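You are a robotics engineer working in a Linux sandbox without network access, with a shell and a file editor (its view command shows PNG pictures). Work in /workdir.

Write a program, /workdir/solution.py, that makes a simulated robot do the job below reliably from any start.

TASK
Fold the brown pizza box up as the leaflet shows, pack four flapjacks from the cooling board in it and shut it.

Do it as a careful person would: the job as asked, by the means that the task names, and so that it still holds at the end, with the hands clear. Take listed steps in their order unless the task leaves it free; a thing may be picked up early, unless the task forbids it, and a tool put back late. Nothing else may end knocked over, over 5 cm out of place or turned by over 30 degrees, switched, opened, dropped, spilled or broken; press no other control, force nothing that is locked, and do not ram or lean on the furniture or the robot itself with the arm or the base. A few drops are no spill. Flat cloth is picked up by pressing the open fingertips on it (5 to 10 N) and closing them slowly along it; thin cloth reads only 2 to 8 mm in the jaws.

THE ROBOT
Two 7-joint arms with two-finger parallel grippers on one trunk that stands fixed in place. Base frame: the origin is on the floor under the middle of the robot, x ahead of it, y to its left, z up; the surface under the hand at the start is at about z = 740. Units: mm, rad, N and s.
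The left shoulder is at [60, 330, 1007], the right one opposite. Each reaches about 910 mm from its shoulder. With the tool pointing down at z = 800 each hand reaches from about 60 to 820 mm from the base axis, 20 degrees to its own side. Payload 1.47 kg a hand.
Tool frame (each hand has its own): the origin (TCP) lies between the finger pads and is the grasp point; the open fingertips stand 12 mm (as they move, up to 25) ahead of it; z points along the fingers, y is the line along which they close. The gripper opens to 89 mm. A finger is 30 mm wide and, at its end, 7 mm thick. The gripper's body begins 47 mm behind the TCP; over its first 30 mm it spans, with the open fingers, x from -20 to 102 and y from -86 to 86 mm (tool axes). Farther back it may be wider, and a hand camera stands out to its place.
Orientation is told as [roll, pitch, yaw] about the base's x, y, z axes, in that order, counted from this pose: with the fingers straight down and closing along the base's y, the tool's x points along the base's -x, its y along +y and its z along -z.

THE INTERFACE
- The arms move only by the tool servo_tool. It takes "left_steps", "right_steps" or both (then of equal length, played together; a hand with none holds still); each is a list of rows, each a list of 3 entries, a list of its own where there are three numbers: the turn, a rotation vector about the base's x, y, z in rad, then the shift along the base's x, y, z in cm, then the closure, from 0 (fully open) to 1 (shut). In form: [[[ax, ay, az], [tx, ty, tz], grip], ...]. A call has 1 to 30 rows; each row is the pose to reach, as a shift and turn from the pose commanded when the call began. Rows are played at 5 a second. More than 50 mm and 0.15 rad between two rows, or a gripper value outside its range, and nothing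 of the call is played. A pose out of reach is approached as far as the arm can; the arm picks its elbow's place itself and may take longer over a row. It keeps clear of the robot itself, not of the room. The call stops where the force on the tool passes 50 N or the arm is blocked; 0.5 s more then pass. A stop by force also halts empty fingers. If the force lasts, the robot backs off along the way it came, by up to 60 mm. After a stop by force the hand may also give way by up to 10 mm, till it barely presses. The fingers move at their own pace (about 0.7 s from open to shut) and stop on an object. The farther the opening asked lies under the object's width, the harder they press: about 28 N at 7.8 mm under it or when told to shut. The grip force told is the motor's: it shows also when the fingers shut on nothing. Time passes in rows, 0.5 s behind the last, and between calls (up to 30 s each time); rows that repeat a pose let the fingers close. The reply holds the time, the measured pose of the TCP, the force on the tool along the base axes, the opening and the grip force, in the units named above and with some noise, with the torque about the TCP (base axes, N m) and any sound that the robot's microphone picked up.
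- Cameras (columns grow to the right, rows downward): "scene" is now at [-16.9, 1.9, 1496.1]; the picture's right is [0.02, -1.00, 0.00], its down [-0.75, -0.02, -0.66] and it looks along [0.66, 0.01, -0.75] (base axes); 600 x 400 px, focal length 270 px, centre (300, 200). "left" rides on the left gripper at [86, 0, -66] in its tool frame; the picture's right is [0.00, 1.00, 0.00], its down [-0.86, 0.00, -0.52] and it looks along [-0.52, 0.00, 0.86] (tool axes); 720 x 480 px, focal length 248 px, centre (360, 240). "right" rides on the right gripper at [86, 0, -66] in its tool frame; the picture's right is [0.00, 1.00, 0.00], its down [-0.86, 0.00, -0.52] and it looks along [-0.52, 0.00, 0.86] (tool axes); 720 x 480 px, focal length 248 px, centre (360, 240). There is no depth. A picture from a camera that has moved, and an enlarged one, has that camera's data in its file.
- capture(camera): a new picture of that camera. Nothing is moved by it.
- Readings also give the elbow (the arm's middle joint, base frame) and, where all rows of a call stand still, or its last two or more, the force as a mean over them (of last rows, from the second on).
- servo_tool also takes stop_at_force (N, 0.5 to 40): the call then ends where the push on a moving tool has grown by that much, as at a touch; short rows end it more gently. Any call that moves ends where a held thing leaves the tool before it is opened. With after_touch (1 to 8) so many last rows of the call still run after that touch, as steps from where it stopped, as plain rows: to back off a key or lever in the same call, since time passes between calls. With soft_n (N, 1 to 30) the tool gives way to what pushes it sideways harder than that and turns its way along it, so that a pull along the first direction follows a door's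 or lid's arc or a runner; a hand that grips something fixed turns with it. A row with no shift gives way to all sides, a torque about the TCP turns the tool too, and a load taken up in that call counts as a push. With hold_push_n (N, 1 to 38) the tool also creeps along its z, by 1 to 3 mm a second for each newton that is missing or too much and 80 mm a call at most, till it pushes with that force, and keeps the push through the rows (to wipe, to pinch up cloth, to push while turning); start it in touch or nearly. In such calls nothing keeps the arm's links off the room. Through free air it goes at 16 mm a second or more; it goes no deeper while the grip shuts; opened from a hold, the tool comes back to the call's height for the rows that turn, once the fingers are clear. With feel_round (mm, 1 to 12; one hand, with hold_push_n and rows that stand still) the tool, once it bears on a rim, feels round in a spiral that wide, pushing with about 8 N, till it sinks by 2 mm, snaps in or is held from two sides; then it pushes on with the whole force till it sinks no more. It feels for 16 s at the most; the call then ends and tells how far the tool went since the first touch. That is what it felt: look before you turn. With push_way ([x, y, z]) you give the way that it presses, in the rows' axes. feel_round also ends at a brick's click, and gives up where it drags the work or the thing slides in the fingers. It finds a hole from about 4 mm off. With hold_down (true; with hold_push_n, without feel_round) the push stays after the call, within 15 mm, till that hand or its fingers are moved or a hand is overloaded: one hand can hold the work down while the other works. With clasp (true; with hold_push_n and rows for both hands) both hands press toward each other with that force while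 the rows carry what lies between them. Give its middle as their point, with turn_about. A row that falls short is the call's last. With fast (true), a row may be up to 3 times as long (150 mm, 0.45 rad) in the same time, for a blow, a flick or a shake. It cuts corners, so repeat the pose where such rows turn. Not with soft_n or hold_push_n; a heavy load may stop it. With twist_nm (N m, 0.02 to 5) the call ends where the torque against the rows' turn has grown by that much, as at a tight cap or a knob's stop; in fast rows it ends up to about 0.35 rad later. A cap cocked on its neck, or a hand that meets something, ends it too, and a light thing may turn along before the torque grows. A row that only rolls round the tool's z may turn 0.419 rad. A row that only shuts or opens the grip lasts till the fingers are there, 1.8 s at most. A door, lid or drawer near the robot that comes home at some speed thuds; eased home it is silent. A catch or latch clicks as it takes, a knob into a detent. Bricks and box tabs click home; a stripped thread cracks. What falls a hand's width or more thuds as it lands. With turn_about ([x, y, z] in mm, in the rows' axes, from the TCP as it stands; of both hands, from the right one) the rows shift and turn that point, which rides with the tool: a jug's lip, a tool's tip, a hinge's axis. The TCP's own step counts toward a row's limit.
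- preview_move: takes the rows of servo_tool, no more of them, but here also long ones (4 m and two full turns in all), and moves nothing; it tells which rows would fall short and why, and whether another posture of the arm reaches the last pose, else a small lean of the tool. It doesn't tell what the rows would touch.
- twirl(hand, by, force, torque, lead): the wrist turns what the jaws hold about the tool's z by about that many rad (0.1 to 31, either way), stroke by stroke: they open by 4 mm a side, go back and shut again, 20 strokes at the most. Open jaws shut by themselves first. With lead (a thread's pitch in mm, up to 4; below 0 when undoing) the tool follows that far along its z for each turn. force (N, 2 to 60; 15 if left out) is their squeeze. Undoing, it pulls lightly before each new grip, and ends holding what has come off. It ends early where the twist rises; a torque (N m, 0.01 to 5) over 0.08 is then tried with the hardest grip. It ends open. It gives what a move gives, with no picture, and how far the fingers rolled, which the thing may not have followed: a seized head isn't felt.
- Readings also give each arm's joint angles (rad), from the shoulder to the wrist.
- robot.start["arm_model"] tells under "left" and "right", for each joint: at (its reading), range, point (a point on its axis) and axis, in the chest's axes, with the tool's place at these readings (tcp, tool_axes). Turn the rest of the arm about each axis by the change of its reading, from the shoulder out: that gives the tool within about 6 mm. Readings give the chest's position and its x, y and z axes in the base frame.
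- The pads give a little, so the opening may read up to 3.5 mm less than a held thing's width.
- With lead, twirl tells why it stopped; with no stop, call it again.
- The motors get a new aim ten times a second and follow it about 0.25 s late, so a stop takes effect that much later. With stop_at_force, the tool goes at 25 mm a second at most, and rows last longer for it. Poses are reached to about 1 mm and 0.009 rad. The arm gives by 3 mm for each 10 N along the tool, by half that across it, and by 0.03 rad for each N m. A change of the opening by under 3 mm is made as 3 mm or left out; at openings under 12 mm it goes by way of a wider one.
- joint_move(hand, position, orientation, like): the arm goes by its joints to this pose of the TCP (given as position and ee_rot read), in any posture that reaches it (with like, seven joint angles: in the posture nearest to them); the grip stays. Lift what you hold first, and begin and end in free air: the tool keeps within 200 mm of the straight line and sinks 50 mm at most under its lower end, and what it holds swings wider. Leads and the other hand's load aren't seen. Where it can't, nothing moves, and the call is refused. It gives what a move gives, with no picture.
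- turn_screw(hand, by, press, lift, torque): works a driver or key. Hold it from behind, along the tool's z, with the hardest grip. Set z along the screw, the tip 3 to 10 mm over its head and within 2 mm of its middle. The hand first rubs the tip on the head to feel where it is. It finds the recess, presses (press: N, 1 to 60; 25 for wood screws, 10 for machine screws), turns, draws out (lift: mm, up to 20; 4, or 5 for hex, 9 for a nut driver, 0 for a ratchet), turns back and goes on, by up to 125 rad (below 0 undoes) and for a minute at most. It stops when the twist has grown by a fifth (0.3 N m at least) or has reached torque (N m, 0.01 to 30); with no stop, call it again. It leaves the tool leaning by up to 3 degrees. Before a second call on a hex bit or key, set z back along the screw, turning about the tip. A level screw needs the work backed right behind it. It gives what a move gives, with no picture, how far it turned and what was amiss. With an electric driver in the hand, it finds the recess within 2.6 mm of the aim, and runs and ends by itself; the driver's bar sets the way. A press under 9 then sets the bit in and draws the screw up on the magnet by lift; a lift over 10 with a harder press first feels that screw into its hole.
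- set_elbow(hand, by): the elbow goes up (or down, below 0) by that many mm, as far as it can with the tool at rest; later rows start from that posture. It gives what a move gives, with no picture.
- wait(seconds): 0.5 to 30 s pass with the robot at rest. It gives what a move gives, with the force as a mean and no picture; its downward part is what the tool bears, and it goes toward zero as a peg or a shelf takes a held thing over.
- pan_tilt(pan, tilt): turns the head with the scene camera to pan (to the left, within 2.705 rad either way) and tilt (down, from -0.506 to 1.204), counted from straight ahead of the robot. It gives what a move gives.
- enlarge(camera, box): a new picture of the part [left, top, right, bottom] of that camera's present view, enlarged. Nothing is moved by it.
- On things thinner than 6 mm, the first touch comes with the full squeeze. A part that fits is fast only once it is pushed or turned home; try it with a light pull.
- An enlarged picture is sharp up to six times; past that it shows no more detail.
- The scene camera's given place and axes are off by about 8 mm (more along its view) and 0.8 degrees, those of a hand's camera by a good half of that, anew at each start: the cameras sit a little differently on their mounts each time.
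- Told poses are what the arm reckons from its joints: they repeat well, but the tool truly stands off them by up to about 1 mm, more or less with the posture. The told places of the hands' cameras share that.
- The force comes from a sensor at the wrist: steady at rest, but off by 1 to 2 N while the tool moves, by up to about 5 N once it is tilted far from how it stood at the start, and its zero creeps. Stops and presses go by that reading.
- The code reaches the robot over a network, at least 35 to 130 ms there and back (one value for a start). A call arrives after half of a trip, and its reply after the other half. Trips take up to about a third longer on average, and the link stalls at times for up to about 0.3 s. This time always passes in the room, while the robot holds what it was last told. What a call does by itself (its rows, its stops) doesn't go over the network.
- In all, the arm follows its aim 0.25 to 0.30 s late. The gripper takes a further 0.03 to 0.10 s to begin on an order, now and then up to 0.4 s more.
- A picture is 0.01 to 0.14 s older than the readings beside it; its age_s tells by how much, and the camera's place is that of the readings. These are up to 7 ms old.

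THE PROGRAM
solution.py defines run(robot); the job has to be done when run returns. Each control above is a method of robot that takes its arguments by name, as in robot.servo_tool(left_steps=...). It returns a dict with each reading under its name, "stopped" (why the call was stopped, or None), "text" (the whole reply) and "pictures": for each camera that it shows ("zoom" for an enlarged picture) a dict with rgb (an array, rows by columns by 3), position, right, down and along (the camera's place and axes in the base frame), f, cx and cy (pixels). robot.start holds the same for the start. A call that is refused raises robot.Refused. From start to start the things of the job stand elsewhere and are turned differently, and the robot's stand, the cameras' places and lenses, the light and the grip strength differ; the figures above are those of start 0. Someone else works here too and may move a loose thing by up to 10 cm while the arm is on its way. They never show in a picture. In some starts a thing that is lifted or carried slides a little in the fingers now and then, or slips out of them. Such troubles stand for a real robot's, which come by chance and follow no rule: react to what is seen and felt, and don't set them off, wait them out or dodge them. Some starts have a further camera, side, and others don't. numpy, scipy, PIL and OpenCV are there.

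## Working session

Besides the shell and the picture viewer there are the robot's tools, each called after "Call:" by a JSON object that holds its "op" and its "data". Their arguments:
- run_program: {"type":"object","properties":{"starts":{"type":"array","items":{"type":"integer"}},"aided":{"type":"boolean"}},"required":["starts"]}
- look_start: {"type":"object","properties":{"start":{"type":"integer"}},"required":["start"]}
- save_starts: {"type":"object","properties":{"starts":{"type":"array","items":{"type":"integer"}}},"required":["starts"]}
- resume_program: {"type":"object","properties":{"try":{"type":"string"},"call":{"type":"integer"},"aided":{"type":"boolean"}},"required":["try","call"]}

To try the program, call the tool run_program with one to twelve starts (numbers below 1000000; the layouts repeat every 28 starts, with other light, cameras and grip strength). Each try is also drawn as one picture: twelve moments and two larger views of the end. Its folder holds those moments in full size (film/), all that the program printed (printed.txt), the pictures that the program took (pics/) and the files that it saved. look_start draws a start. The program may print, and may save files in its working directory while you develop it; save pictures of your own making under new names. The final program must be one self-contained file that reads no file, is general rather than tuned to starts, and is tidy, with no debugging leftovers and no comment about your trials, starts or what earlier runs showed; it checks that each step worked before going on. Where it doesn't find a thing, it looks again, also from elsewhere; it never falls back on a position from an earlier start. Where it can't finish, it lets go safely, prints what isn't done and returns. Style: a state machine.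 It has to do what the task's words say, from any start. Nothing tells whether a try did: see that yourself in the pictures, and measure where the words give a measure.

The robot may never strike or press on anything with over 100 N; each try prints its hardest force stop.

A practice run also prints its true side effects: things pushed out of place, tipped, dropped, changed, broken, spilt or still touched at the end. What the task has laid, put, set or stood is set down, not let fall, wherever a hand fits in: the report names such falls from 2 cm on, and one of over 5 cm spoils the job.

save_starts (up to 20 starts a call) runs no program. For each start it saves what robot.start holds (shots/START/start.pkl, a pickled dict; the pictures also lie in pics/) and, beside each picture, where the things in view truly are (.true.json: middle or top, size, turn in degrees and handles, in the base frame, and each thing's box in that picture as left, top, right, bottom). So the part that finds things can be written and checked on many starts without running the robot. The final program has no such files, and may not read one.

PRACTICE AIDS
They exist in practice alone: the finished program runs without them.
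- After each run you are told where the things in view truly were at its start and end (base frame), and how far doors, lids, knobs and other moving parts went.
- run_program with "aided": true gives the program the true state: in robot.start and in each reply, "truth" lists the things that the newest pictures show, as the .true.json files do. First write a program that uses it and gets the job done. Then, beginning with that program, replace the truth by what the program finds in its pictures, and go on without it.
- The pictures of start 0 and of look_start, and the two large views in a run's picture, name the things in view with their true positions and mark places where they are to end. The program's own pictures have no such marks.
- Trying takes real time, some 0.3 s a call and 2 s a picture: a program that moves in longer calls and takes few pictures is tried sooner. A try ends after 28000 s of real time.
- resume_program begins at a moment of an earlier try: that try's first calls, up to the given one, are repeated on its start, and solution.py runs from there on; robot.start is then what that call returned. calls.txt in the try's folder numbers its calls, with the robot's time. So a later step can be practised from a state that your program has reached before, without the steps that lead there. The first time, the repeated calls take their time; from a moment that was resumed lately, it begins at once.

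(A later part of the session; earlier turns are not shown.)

View /tmp/m.png

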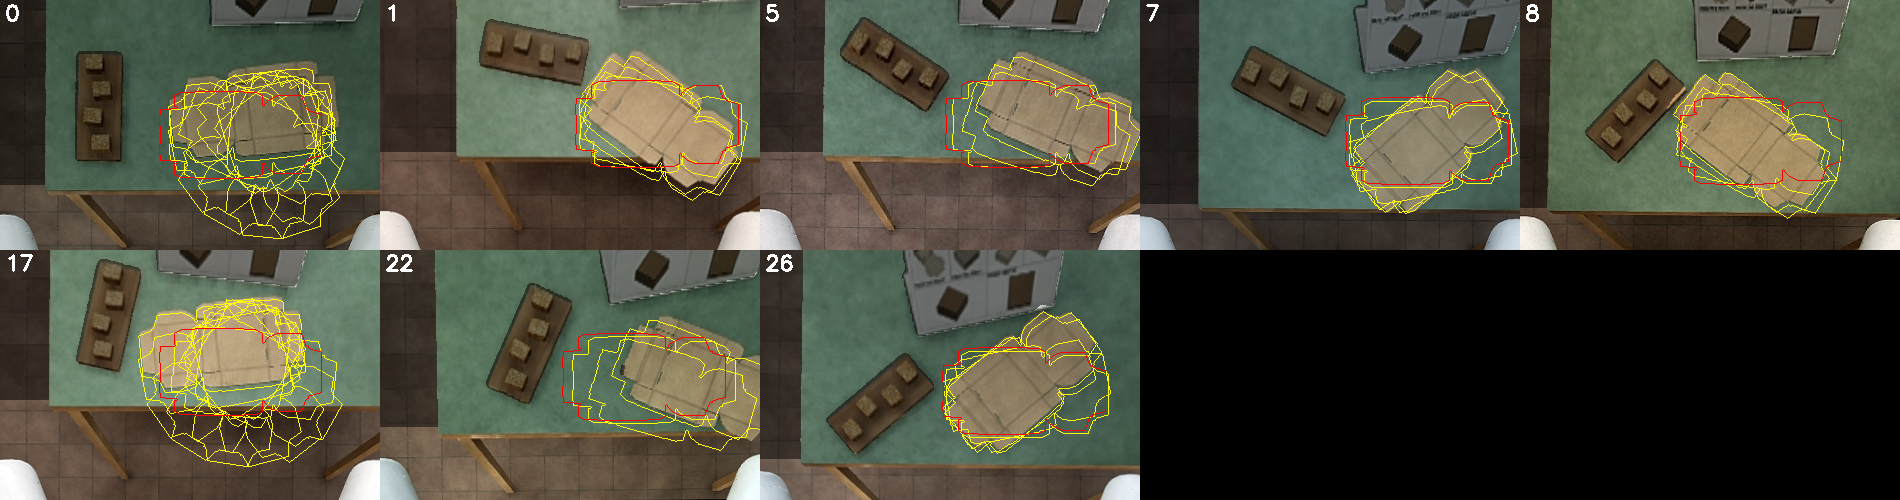

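```bash
cd /workdir; ls; wc -l src/* dev/*.py; cat b.sh
```

```text
b.sh
col.py
dev
geom.py
last.sh
lay.py
lg.sh
log.txt
mk.sh
mont.py
ortho.py
pics
runs
shots
solution.py
src
start0
summ.py
t_c.py
t_plan.py
t_search.py
topd.py
topd2.py
   161 src/a_geom.py
   240 src/b_vision.py
   189 src/c_arms.py
    99 src/d_plans.py
   267 src/e_job.py
    32 dev/e1.py
     5 dev/e10.py
     8 dev/e11.py
    22 dev/e12.py
     3 dev/e13.py
    12 dev/e14.py
    13 dev/e15.py
    24 dev/e16.py
    10 dev/e17.py
    27 dev/e18.py
    16 dev/e19.py
    34 dev/e2.py
     7 dev/e20.py
     4 dev/e21.py
     4 dev/e22.py
    21 dev/e3.py
    28 dev/e4.py
    14 dev/e5.py
    23 dev/e6.py
    25 dev/e7.py
    23 dev/e8.py
    28 dev/e9.py
    31 dev/harness.py
   152 dev/lib.py
     8 dev/r1.py
   704 dev/steps.py
  2234 total
#!/bin/bash
python3 - "$@" <<'P'
import sys,glob
s='\n\n\n'.join(open(f).read().strip('\n') for f in sorted(glob.glob('/workdir/src/[a-z]_*.py')))+'\n'
if len(sys.argv)>1: s+=open('/workdir/dev/harness.py').read()+''.join(open(f).read() for f in sys.argv[1:])
compile(s,'solution.py','exec'); open('/workdir/solution.py','w').write(s)
P
```

```bash
cd /workdir; cat src/a_geom.py src/b_vision.py
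```

```text
"""Fold a flat pizza box up, pack four flapjacks in it and shut it.

Lengths are in mm, forces in N and angles in degrees unless a name says otherwise.
The box frame has its origin on the table under the middle of the base and y toward the lid.
The box is worked on with its lid to the robot's right, so that its +x side is the near one.
"""
import itertools
import math
import re
from collections import Counter, namedtuple
from enum import Enum

import cv2
import numpy as np
from scipy.optimize import least_squares
from scipy.spatial.transform import Rotation

TABLE = 740.0
UP = np.array([0.0, 0.0, 1.0])


class Trouble(Exception):
    """A step did not go as it should."""


# ---------------------------------------------------------------- geometry

def vec(*values):
    return np.array(values, float)


def sin(angle):
    return math.sin(math.radians(angle))


def cos(angle):
    return math.cos(math.radians(angle))


def heading(direction):
    return math.degrees(math.atan2(direction[1], direction[0]))


def way(angle):
    return vec(cos(angle), sin(angle), 0)


def wrap(angle, period=360):
    return (angle + period / 2) % period - period / 2


def from_rotvec(rotvec):
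    return Rotation.from_rotvec(rotvec).as_matrix()


def to_rotvec(matrix):
    return Rotation.from_matrix(matrix).as_rotvec()


def about(axis, angle):
    return from_rotvec(np.asarray(axis, float) * math.radians(angle))


# ---------------------------------------------------------------- the things

CARD = 3.0
SIDES = {'far': -1, 'near': 1}
NEAR, BACK, FAR, FRONT = 0, 90, 180, -90        # headings in the box frame
FLAPJACK = vec(52, 42, 18)
BOARD_HEIGHT = 10.0

Panel = namedtuple('Panel', 'parent crease out length outline')


def strip(half_a, y_a, half_b, y_b):
    return [(-half_a, y_a), (half_a, y_a), (half_b, y_b), (-half_b, y_b)]


def blank_panels():
    """The panels of the flat blank, parents first: a point of each crease and the way out from it."""
    panels = {
        'base': (None, (0, 76.5), (0, -1), 153, strip(81.5, -76.5, 81.5, 76.5)),
        'front wall': ('base', (0, -76.5), (0, -1), 48.1, strip(82, -76.5, 82, -124.6)),
        'wall top': ('front wall', (0, -124.6), (0, -1), 6.9, strip(79, -124.6, 79, -131.5)),
        'inner wall': ('wall top', (0, -131.5), (0, -1), 46, strip(79, -131.5, 76, -177.5)),
        'back wall': (None, (0, 76.5), (0, 1), 48.1, strip(82, 76.5, 82, 124.6)),
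        'lid': ('back wall', (0, 124.6), (0, 1), 143.1, strip(77.3, 124.6, 77.3, 267.7)),
        'flap': ('lid', (0, 267.7), (0, 1), 39.8, strip(72, 267.7, 60.7, 307.5)),
    }
    for name, s in SIDES.items():
        def mirrored(*points):
            return [(s * x, y) for x, y in points]
        side = f'{name} side'
        panels[side] = ('base', (s * 81.5, 0), (s, 0), 48.5,
                        mirrored((81.5, -73.3), (130, -73.3), (130, 73.3), (81.5, 73.3)))
        panels[f'{name} front ear'] = (side, (0, -73.3), (0, -1), 60.2, mirrored(
            (84.5, -73.3), (127.7, -73.3), (127.7, -113.5), (117.7, -133.5), (84.5, -133.5)))
        panels[f'{name} back ear'] = (side, (0, 73.3), (0, 1), 55.4, mirrored(
            (84.5, 73.3), (127.7, 73.3), (127.7, 108.7), (117.7, 128.7), (84.5, 128.7)))
        panels[f'{name} wing'] = ('lid', (s * 77.3, 0), (s, 0), 39.7, mirrored(
            (77.3, 128.5), (93, 137), (106, 151), (117, 175), (117, 246), (77.3, 261)))
        panels[f'{name} tab'] = ('inner wall', (0, -177.5), (0, -1), 3,
                                 mirrored((28, -177.5), (61, -177.5), (59, -180.5), (30, -180.5)))
    return {name: Panel(parent, vec(*crease, CARD / 2), vec(*out, 0), length, vec(*outline))
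            for name, (parent, crease, out, length, outline) in panels.items()}


PANELS = blank_panels()


def prism(outline, height):
    return np.array([(x, y, z) for z in (0, height) for x, y in outline])


class Thing:
    """Something made of convex pieces that stands at x, y and yaw; `values` holds all that can vary."""

    def __init__(self, **values):
        self.values = values

    def changed(self, **values):
        return type(self)(**{**self.values, **values})

    def __getitem__(self, name):
        return self.values.get(name, 0.0)

    @property
    def axes(self):
        return about(UP, self['yaw'])

    def world(self, points):
        return np.asarray(points, float) @ self.axes.T + vec(self['x'], self['y'], TABLE + self['z'])

    def corners(self):
        return np.vstack(list(self.pieces().values()))

    def local(self, points):
        return (np.asarray(points, float) - self.world(vec(0, 0, 0))) @ self.axes


class Box(Thing):
    """The box. A panel's name gives the angle of its crease, 0 when flat; base and back wall count from the table."""

    def pieces(self):
        frames, pieces = {None: (self.axes, self.world(vec(0, 0, 0)))}, {}
        for name, panel in PANELS.items():
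            axes, origin = frames[panel.parent]
            if self[name]:
                fold = about(np.cross(panel.out, UP), self[name])
                axes, origin = axes @ fold, origin + axes @ (panel.crease - fold @ panel.crease)
            frames[name] = axes, origin
            pieces[name] = prism(panel.outline, CARD) @ axes.T + origin
        return pieces


class Flapjack(Thing):
    def pieces(self):
        x, y = FLAPJACK[:2] / 2
        return {'flapjack': self.world(prism(strip(x, -y, x, y), FLAPJACK[2]))}


# ---------------------------------------------------------------- vision

CARD_FROM_TABLE = vec(0.37, -0.07)      # step in (log red/green, log blue/green)
MAP_STEP = 3.0
MAP_ORIGIN = vec(180, -750)
MAP_SHAPE = (300, 480)


def map_points(height):
    """The world points of the overhead map's cells at this height over the table."""
    cells = np.stack(np.meshgrid(*map(np.arange, MAP_SHAPE), indexing='ij'), -1)
    return np.dstack([MAP_ORIGIN + cells * MAP_STEP, np.full(MAP_SHAPE, TABLE + height)])


def map_cells(points):
    return (np.asarray(points)[..., :2] - MAP_ORIGIN) / MAP_STEP


def sample(image, pixels):
    """The image's values at these (column, row) places, 0 outside it."""
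    grid = (np.asarray(pixels).reshape(-1, pixels.shape[-2], 2) - 0.5).astype(np.float32)
    values = cv2.remap(image, grid[..., 0], grid[..., 1], cv2.INTER_LINEAR)
    return values.reshape(pixels.shape[:-1] + image.shape[2:])


def fill_hulls(shape, outlines):
    mask = np.zeros(shape, np.uint8)
    for outline in outlines:
        hull = cv2.convexHull(np.clip(outline, -5000, 5000).astype(np.float32))
        cv2.fillConvexPoly(mask, np.round(hull * 16).astype(np.int32), 1, shift=4)
    return mask


class Camera:
    """What is learnt about one camera: how it sits on its mount and how it shows table and card."""

    def __init__(self, turn_doubt, shift_doubt):
        self.mount = np.zeros(7)        # turn, shift and the focal length's error in per cent
        self.doubt = vec(*[turn_doubt] * 3, *[shift_doubt] * 3, 1.5)
        self.table = self.card = None

    def learn_colours(self, chroma, bright):
        a, b = chroma[::3, ::3].transpose(2, 0, 1)
        lit = bright[::3, ::3] > 35
        green = lit & (a < 0) & (b < 0) & (a + b < -0.22) & (b > -0.45)
        if green.mean() > 0.025:
            self.table = np.median(chroma[::3, ::3][green], 0)
        if self.table is None:
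            raise Trouble('the table is not in view')
        guess = self.table + CARD_FROM_TABLE
        brown = lit & (np.hypot(a - guess[0], b - guess[1]) < 0.07)
        if brown.sum() > 500:
            self.card = np.median(chroma[::3, ::3][brown], 0)
        elif self.card is None:
            self.card = guess


class View:
    """A picture. `brown` runs from 0 on the table to 1 on card; `plain` marks pixels that are either."""

    def __init__(self, camera, picture):
        self.camera = camera
        self.position = vec(*picture['position'])
        self.axes = np.array([picture[k] for k in ('right', 'down', 'along')], float)
        self.f, self.middle = picture['f'], vec(picture['cx'], picture['cy'])
        rgb = cv2.GaussianBlur(np.asarray(picture['rgb'], np.float32), (0, 0), 0.7) + 4
        self.shape = rgb.shape[:2]
        self.bright = rgb.mean(2)
        self.chroma = np.log(rgb[..., ::2] / rgb[..., 1:2])
        camera.learn_colours(self.chroma, self.bright)
        span = camera.card - camera.table
        self.brown = ((self.chroma[..., 0] - camera.table[0]) / span[0]).astype(np.float32)
        self.blue = (self.chroma[..., 1] - camera.table[1] - self.brown * span[1]).astype(np.float32)
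        self.plain = ((abs(self.blue) < 0.08) & (self.bright > 22)).astype(np.float32)
        self.evidence = self.plain * np.clip(4 * self.brown - 2, -1, 1)

    def frame(self, mount):
        """The camera's true place and its axes as rows."""
        return self.position + mount[3:6] @ self.axes, from_rotvec(np.radians(mount[:3])) @ self.axes

    def project(self, points, mount=None):
        mount = self.camera.mount if mount is None else mount
        place, axes = self.frame(mount)
        local = (np.asarray(points) - place) @ axes.T
        return self.middle + self.f * (1 + mount[6] / 100) * local[..., :2] / np.maximum(local[..., 2:], 10)

    def scale(self, point):
        """Pixels to the millimetre at this point."""
        place, axes = self.frame(self.camera.mount)
        return self.f / max((point - place) @ axes[2], 50)

    def overhead(self, image, height=CARD / 2):
        return sample(image, self.project(map_points(height)))

    def shadow(self, thing):
        """The part of the overhead map that the thing hides from this camera."""
        place = self.frame(self.camera.mount)[0]
        outlines = [place + (p - place) * ((TABLE + CARD / 2 - place[2]) / (p[:, 2:] - place[2]))
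                    for p in thing.pieces().values()]
        return fill_hulls(MAP_SHAPE, [map_cells(p)[:, ::-1] for p in outlines])

    def silhouette(self, thing):
        return fill_hulls(self.shape, [self.project(p) - 0.5 for p in thing.pieces().values()])


def search(view, box, yaws):
    """Where on the table the box's outline suits the view best, and how well (1 at most)."""
    evidence = view.overhead(view.evidence)
    margin = 130
    padded = cv2.copyMakeBorder(evidence, *[margin] * 4, cv2.BORDER_CONSTANT, value=0)
    best = -math.inf, box
    for yaw in yaws:
        trial = box.changed(x=620.0, y=-100.0, yaw=float(yaw))
        inside = view.shadow(trial)
        around = cv2.dilate(inside, np.ones((11, 11), np.uint8))
        column, row, width, height = cv2.boundingRect(around)
        template = (2.0 * inside - around).astype(np.float32)[row:row + height, column:column + width]
        _, score, _, at = cv2.minMaxLoc(cv2.matchTemplate(padded, template, cv2.TM_CCORR))
        score /= around.sum()
        if score > best[0]:
            best = score, trial.changed(x=trial['x'] + (at[1] - margin - row) * MAP_STEP,
                                        y=trial['y'] + (at[0] - margin - column) * MAP_STEP)
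    return best[1], best[0]


class Outline:
    """Points on a thing's outline in a view, each with the card-to-table edge found within reach of it."""

    def __init__(self, view, thing, reach):
        self.view = view
        corners = thing.corners()
        self.scale = view.scale(corners.mean(0))
        ends, shares, normals = self.spread(thing)
        self.ends, self.shares, self.normals = ends, shares, normals
        pixels = view.project(self.points(corners))
        gap = max(3.0, 1.5 * self.scale)
        mask = view.silhouette(thing).astype(np.float32)
        free = sum(sample(mask, pixels + k * gap * normals) for k in (0.7, 1.2, 1.8)) < 0.3
        offsets = np.arange(-math.ceil(reach * self.scale + gap), math.ceil(reach * self.scale + gap) + 1)
        across = pixels[:, None] + offsets[:, None] * normals[:, None]
        brown, plain = sample(view.brown, across), sample(view.plain, across) > 0.9
        k, middle = int(round(gap)), len(offsets) // 2
        here, beyond = brown[:, k:-k - 1], brown[:, k + 1:-k]
        edge = ((here >= 0.5) & (beyond < 0.5) & (brown[:, :-2 * k - 1] > 0.7) & (brown[:, 2 * k + 1:] < 0.3)
                & plain[:, :-2 * k - 1] & plain[:, 2 * k + 1:])
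        where = offsets[k:-k - 1] + (here - 0.5) / np.maximum(here - beyond, 1e-3)
        where = np.where(edge, where, np.inf)
        offset = where[np.arange(len(where)), np.argmin(abs(where), 1)]
        found = free & np.isfinite(offset)
        self.seen = int((free & plain[:, middle - k] & plain[:, middle + k]).sum())
        self.matched = int((found & (abs(offset) < 1 + self.scale)).sum())
        self.ends, self.shares, self.normals = ends[found], shares[found], normals[found]
        self.targets = pixels[found] + offset[found, None] * normals[found]

    def spread(self, thing):
        """Points along every piece's hull, as pairs of corners with a share, and their outward normals."""
        ends, shares, normals, first = [], [], [], 0
        for piece in thing.pieces().values():
            pixels = self.view.project(piece)
            hull = cv2.convexHull(pixels.astype(np.float32), returnPoints=False)[:, 0]
            for a, b in zip(hull, np.roll(hull, -1)):
                along, length = pixels[b] - pixels[a], np.linalg.norm(piece[b] - piece[a])
                if length < 12 or np.linalg.norm(along) < 6:
                    continue
                normal = vec(along[1], -along[0]) / np.linalg.norm(along)
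                normal *= np.sign(normal @ (pixels[a] - pixels.mean(0)))
                for share in np.linspace(4, length - 4, int(length / 4)) / length:
                    ends.append((first + a, first + b))
                    shares.append(share)
                    normals.append(normal)
            first += len(piece)
        return np.array(ends), np.array(shares)[:, None], np.array(normals)

    def points(self, corners):
        return corners[self.ends[:, 0]] * (1 - self.shares) + corners[self.ends[:, 1]] * self.shares

    def misses(self, corners, mount=None):
        """How far each point lies from its edge, in mm."""
        pixels = self.view.project(self.points(corners), mount)
        return ((pixels - self.targets) * self.normals).sum(1) / self.scale


def fit(views, box, folds=(), cameras=(), reaches=(14, 6, 3)):
    """Fit the box's place, the named folds and the mounts of these cameras to the outlines in the views.

    Returns the box and the outlines that it then has.
    """
    names = ['x', 'y', 'yaw', *folds]
    for reach in reaches:
        outlines = [Outline(view, box, reach) for view in views]
        start = vec(*[box[name] for name in names])

        def unpack(numbers):
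            mounts = dict(zip(cameras, numbers[len(names):].reshape(-1, 7)))
            return box.changed(**dict(zip(names, numbers))), mounts

        def misses(numbers):
            trial, mounts = unpack(numbers)
            corners = trial.corners()
            return np.concatenate([outline.misses(corners, mounts.get(outline.view.camera)) for outline in outlines]
                                  + [(numbers[:len(names)] - start) / 15]
                                  + [mount / camera.doubt for camera, mount in mounts.items()])

        result = least_squares(misses, np.concatenate([start, *[camera.mount for camera in cameras]]),
                               loss='cauchy', f_scale=reach / 5, x_scale='jac', max_nfev=15)
        box, mounts = unpack(result.x)
        for camera, mount in mounts.items():
            camera.mount = mount
    return box, [Outline(view, box, reaches[-1]) for view in views]


def agree(outlines):
    """Whether the model lies on the edges that the views show."""
    matched, seen = sum(o.matched for o in outlines), sum(o.seen for o in outlines)
    return matched >= 50 and matched >= 0.55 * seen


class Room:
    """The table's near edge and how far each place on the table is from everything but the box."""

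    def __init__(self, view, box):
        evidence = view.overhead(view.evidence, 0)
        green = cv2.morphologyEx((evidence < -0.5).astype(np.uint8), cv2.MORPH_OPEN, np.ones((3, 3), np.uint8))
        hidden = cv2.dilate(view.shadow(box), np.ones((5, 5), np.uint8))
        nearest = [np.argmax(column) for column in green.T if column.sum() > 40]
        if len(nearest) < 60:
            raise Trouble("the table's edge is not in view")
        row = int(np.percentile(nearest, 30))
        self.edge = MAP_ORIGIN[0] + (row - 0.5) * MAP_STEP
        taken = (1 - (green | hidden)).astype(np.uint8)
        taken[:row + 4] = 0
        taken = cv2.morphologyEx(taken, cv2.MORPH_OPEN, np.ones((4, 4), np.uint8))
        self.distance = cv2.distanceTransform(1 - taken, cv2.DIST_L2, 5) * MAP_STEP
        self.distance -= cv2.distanceTransform(taken, cv2.DIST_L2, 5) * MAP_STEP

    def clearance(self, points):
        cells = np.clip(np.round(map_cells(points)).astype(int), 0, np.array(MAP_SHAPE) - 1)
        return self.distance[cells[..., 0], cells[..., 1]]
```

```bash
cd /workdir; cat src/c_arms.py src/d_plans.py
```

```text
# ---------------------------------------------------------------- arms

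OPEN = 88.8
FINGERS_DOWN = np.diag([-1.0, 1.0, -1.0])
NO_LEAN = np.zeros(3)
POSTURE = [-1.7, 1.2, 2.1, 2.1, -0.95, 1.9, 1.2]     # elbow out to the side, wrist in mid range


def swing(lean):
    return from_rotvec(np.radians(np.cross(UP, lean)))


class Pose(namedtuple('Pose', 'tcp facing lean width')):
    """A hand's pose: `facing` is the heading of its camera side, `lean` the way and angle that its body leans."""

    @classmethod
    def from_reading(cls, position, euler, width):
        axes = Rotation.from_euler('xyz', euler).as_matrix() @ FINGERS_DOWN
        body = -axes[:, 2]
        lean = way(heading(body)) * math.degrees(math.acos(min(body[2], 1)))
        return cls(vec(*position), heading(swing(lean).T @ axes[:, 0]), lean, width)

    @property
    def axes(self):
        return swing(self.lean) @ about(UP, self.facing - 180) @ FINGERS_DOWN

    def tip(self, finger=None):
        """The point between the fingertips, or the end of the pad that lies in the direction `finger`."""
        axes = self.axes
        side = 0 if finger is None else np.sign(axes[:, 1] @ finger)
        length = np.interp(self.width, [0, 18, 44.8, 70, OPEN], [24.5, 25, 23.4, 18.7, 12.4])
        return self.tcp + axes @ vec(0, side * self.width / 2, length)

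    def shifted(self, by):
        return self._replace(tcp=self.tcp + by)

    def opened(self, width):
        return self._replace(width=width)

    def tip_at(self, point, finger=None):
        return self.shifted(point - self.tip(finger))

    def rows_to(self, goal, step, turn):
        """Evenly spaced poses up to the goal. The facing never passes behind, where the wrist has its stop."""
        swept = math.hypot(goal.facing - self.facing, np.linalg.norm(goal.lean - self.lean))
        count = max(1, math.ceil(max(np.linalg.norm(goal.tcp - self.tcp) / step, swept / turn) - 1e-6))
        return [Pose(*[a + (b - a) * k / count for a, b in zip(self[:3], goal[:3])], goal.width)
                for k in range(1, count + 1)]


class Hand:
    def __init__(self, arms, name, side):
        self.arms, self.name, self.side = arms, name, side
        self.camera = Camera(0.5, 4)
        self.shoulder = vec(60, 330 * side, 1007)
        self.parked = Pose(vec(370, 470 * side, 1050), 45 * side, NO_LEAN, OPEN)
        self.pose = self.aim = self.force = self.grip = None
        self.loaded = False

    def read(self, reply):
        self.pose = Pose.from_reading(*[reply[f'{self.name}_{key}'] for key in ('position', 'ee_rot', 'width')])
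        self.force, self.grip = vec(*reply[f'{self.name}_force']), reply[f'{self.name}_grip_force']

    def take_stock(self):
        """Count further moves from where the hand is now."""
        self.aim = self.pose.opened(self.aim.width)

    def go(self, *poses, **options):
        return self.arms.go({self: poses}, **options)

    def overstretch(self, pose):
        """By how much the pose lies beyond the arm's reach."""
        tool = pose.axes[:, 2]
        wrist = pose.tcp - 246.8 * tool - self.shoulder
        along = wrist @ tool
        return math.hypot(along, np.linalg.norm(wrist - along * tool) - 76) - 640

    def within_reach(self, pose, finger=None):
        """The pose with as much more lean toward the shoulder as the arm needs to get its fingertips there."""
        home, tip = way(heading(self.shoulder - pose.tcp)), pose.tip(finger)
        for _ in range(45):
            if self.overstretch(pose) < 0:
                break
            pose = pose._replace(lean=pose.lean + home).tip_at(tip, finger)
        return pose

    def pointing(self, point, facing, lean=NO_LEAN, width=0.0, finger=None):
        """The pose with the fingertips, or the pad that lies in the direction `finger`, at this point."""
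        return self.within_reach(Pose(np.zeros(3), wrap(facing), lean, width).tip_at(point, finger), finger)

    def at(self, box, point, facing, toward=0, lean=0, width=0.0, finger=None):
        """The same with the point and all headings given in the box frame."""
        yaw = box['yaw']
        return self.pointing(box.world(point), facing + yaw, lean * way(toward + yaw), width,
                             None if finger is None else way(finger + yaw))

    def above(self, pose, height):
        """The pose raised until the fingertips are at least this high over the table."""
        return self.within_reach(pose.shifted(UP * max(0, TABLE + height - pose.tip()[2])))

    def via(self, pose, height):
        """A path to the pose that crosses at this height."""
        return [self.above(self.aim, height), self.above(pose, height), pose]

    def press(self, force, rows=6, shift=0.0):
        """Press down with this force and keep it up while the other hand works."""
        self.go(self.aim.shifted(shift), dwell=rows - 1, hold_push_n=force, hold_down=True, push_way=[0, 0, -1])

    def hold(self, force, pull=0.0):
        """Press down on what is just below, and ease the sideways push that comes with it."""
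        for _ in range(3):
            self.press(force)
            if self.force[2] > 0.7 * force:
                self.press(force, 4, 0.6 * (self.force * vec(1, 1, 0) + pull))
                return
        raise Trouble(f'the {self.name} hand finds nothing to hold down')

    def lift_off(self, height=45):
        width = self.aim.width
        lifted = self.within_reach(self.aim._replace(tcp=self.pose.tcp + UP * height))
        self.go(lifted.opened(min(width + 6, OPEN) if width else 0), step=15, dwell=1)
        self.take_stock()


class Arms:
    """Plays paths of poses on the robot and keeps the newest readings."""

    def __init__(self, robot):
        self.robot = robot
        self.left, self.right = self.hands = Hand(self, 'left', 1), Hand(self, 'right', -1)
        self.text = ''
        self.read(robot.start)
        for hand in self.hands:
            hand.aim = hand.pose

    def read(self, reply):
        self.text = reply['text']
        for hand in self.hands:
            hand.read(reply)

    def take_posture(self):
        for hand in self.hands:
            pose = hand.parked.opened(hand.aim.width)
            euler = Rotation.from_matrix(pose.axes @ FINGERS_DOWN).as_euler('xyz')
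            self.read(self.robot.joint_move(hand=hand.name, position=pose.tcp.tolist(),
                                            orientation=euler.tolist(), like=POSTURE))
            hand.aim = pose

    def go(self, paths, step=45, turn=8, dwell=0, **options):
        """Move the hands through their poses, `step` mm and `turn` degrees a row at most.

        Returns whether a touch asked for with stop_at_force ended the move.
        """
        rows = {hand: [row for a, b in zip([hand.aim, *poses], poses) for row in a.rows_to(b, step, turn)]
                for hand, poses in paths.items()}
        count = max(map(len, rows.values())) + dwell
        rows = {hand: path + path[-1:] * (count - len(path)) for hand, path in rows.items()}
        for first in range(0, count, 30):
            stopped = self.play({hand: path[first:first + 30] for hand, path in rows.items()}, options)
            if not stopped:
                continue
            if 'stop_at_force' in options and 'changed by' in stopped:
                return True
            if 'held thing left' not in stopped or any(hand.loaded for hand in rows):
                raise Trouble(stopped.split(';')[0])
            first += int(re.search(r'row (\d+)', stopped)[1]) - 1
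            return self.go({hand: path[first:] for hand, path in rows.items()}, step, turn, **options)
        return False

    def play(self, rows, options):
        steps = {f'{hand.name}_steps': [[to_rotvec(pose.axes @ hand.aim.axes.T).tolist(),
                                         ((pose.tcp - hand.aim.tcp) / 10).tolist(),
                                         float(np.clip(1 - pose.width / OPEN, 0, 1))] for pose in path]
                 for hand, path in rows.items()}
        reply = self.robot.servo_tool(**steps, **options)
        self.read(reply)
        short = []
        for hand, path in rows.items():
            hand.aim = path[-1]
            if reply['stopped']:
                hand.take_stock()
            elif 'hold_push_n' in options:
                hand.aim = hand.aim._replace(tcp=hand.pose.tcp)
            elif f'{hand.name} hand out of reach' in self.text and np.linalg.norm(hand.pose.tcp - hand.aim.tcp) > 8:
                hand.take_stock()
                short.append(hand.name)
        if short:
            raise Trouble(f'the {short[0]} hand does not get there')
        return reply['stopped']
# ---------------------------------------------------------------- paths

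WORK_YAW = 180
HAND_ROOM = vec((-150, 20, 0), (-150, 50, 0), (-137, 222, 0), (-15, -90, 0), (15, -90, 0))
PRESS_SPOTS = {'inner wall': [(0, -155)], 'front wall': [(0, -100)], 'back wall': [(0, 100)],
               'base': [(x, y) for x in (-45, 45) for y in (-45, 45)], 'near side': [(105, 0)],
               'far side': [(-105, 0)], 'lid': [(x, y) for x in (-45, 45) for y in (160, 235)]}


def plan_route(room, box, left_most):
    """Places through which the box is slid to where it is worked on, clear of everything else.

    That place is as far to the left as there is room, and either well inside the table or so close to its edge
    that the near side and wing stick out over it.
    """
    work_x = max(room.edge + 165, 505) if room.edge < 390 else room.edge + 98
    xs = work_x + 10 * np.arange(-16, 20)
    xs = xs[(xs > room.edge + 70) & (xs < room.edge + 300)]
    spots = np.array([(x, y) for x in xs for y in np.arange(-380, 50, 10)])
    shares = np.linspace(0, 1, 5)[:, None, None]
    outline = np.vstack([(piece + shares * (np.roll(piece, 1, 0) - piece)).reshape(-1, 3)
                         for piece in box.changed(x=0, y=0, yaw=0).pieces().values()])

    def crowding(points, yaw, wanted):
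        clearance = room.clearance(spots[:, None] + (points @ about(UP, yaw).T)[:, :2]).min(1)
        return np.maximum(wanted - clearance, 0) ** 2

    turn = (WORK_YAW - box['yaw'] + 120) % 360 - 120
    yaws = box['yaw'] + turn * np.pad(np.linspace(0, 1, 2 + int(abs(turn) / 6)), 3, 'edge')
    hop = ((spots[:, None] - spots) ** 2).sum(2)
    hop = np.where(hop < 50 ** 2, hop / 50, 1e9)
    cost, parents = ((spots - vec(box['x'], box['y'])) ** 2).sum(1) / 10, []
    for yaw in yaws:
        total = cost[:, None] + hop
        parents.append(total.argmin(0))
        overhang = room.edge + 60 - (spots[:, 0] - 60 * sin(yaw))
        cost = total.min(0) + 3 * crowding(outline, yaw, 18) + np.maximum(overhang, 0) ** 2
    cost += (spots[:, 0] - work_x) ** 2 + 4 * abs(spots[:, 1] - left_most)
    cost += 10 * crowding(np.vstack([outline, HAND_ROOM]), WORK_YAW, 28)
    route, index = [], cost.argmin()
    for yaw, parent in zip(yaws[::-1], parents[::-1]):
        route.insert(0, box.changed(x=spots[index, 0], y=spots[index, 1], yaw=yaw))
        index = parent[index]
    return route


def press_spots(arms, room, stroke):
    """The best places on the flat panels for the left and the right hand to slide the box along, if there are any."""
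    box, best = stroke[0], (-math.inf, None)
    spots = [vec(*spot, 0) for name, spots in PRESS_SPOTS.items() if abs(box[name]) + abs(box[PANELS[name].parent]) < 4
             for spot in spots]
    tracks = [np.array([place.world(spot) for place in stroke]) for spot in spots]
    for left, right in itertools.permutations(range(len(spots)), 2):
        gap = tracks[left] - tracks[right]
        stretch = max(np.linalg.norm((tracks[k] - hand.shoulder)[:, :2], axis=1).max()
                      for k, hand in zip((left, right), arms.hands))
        inset = min(tracks[left][:, 0].min(), tracks[right][:, 0].min()) - room.edge
        if np.linalg.norm(gap[0]) > 185 and gap[:, 1].min() > 90 and inset > 25 and stretch < 790:
            score = min(gap[:, 1].min(), 280) + min(inset, 60) - 2 * max(stretch - 680, 0)
            best = max(best, (score, (left, right)), key=lambda entry: entry[0])
    return best[1] and [spots[k] for k in best[1]]


class Crease:
    """Poses of a hand in the plane across a crease, u outward from it and z up. The outer pad does the work."""

    def __init__(self, hand, box, name, offset, facing):
        panel = PANELS[name]
        self.hand, self.facing, self.length = hand, facing + box['yaw'], panel.length
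        self.origin = box.world((*(panel.crease[:2] + offset), 0))
        self.out = box.axes @ panel.out

    def pose(self, u, z, lean=3, width=OPEN):
        return self.hand.pointing(self.origin + u * self.out + z * UP, self.facing, lean * self.out, width, self.out)

    def arc(self, angle, radius, lean=3):
        return self.pose(radius * cos(angle), radius * sin(angle), lean)

    def on_face(self, angle, radius, width=OPEN):
        """The pad's end on the outer face of the panel when that stands at this angle."""
        half = CARD / 2
        return self.pose(radius * cos(angle) + half * sin(angle), half + radius * sin(angle) - half * cos(angle),
                         width=width)

    def feel_table(self, u, via):
        """Touch the table beside the panel's edge and count heights from there; beyond its edge, go a little deeper."""
        self.hand.go(*self.hand.via(self.pose(u, 6), via))
        touched = self.hand.go(self.pose(u, -3.5), step=2, stop_at_force=3)
        depth = (self.hand.pose.tip(self.out) - self.origin)[2]
        if depth > 3:
            raise Trouble('a finger lands on something beside the box')
        self.origin = self.origin + UP * depth
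        return touched

    def lean_on_edge(self, force, dig):
        """Slide the pad against the panel's edge; returns the u at which it pushes with this force."""
        resting, u = self.hand.force, self.length - 0.8 * force
        self.hand.go(self.pose(self.length + 4, -dig), self.pose(u, -dig), self.pose(u, 2.2), step=4, dwell=1)
        return u - np.clip((force - (self.hand.force - resting) @ self.out) / 1.1, -3, 4)
```

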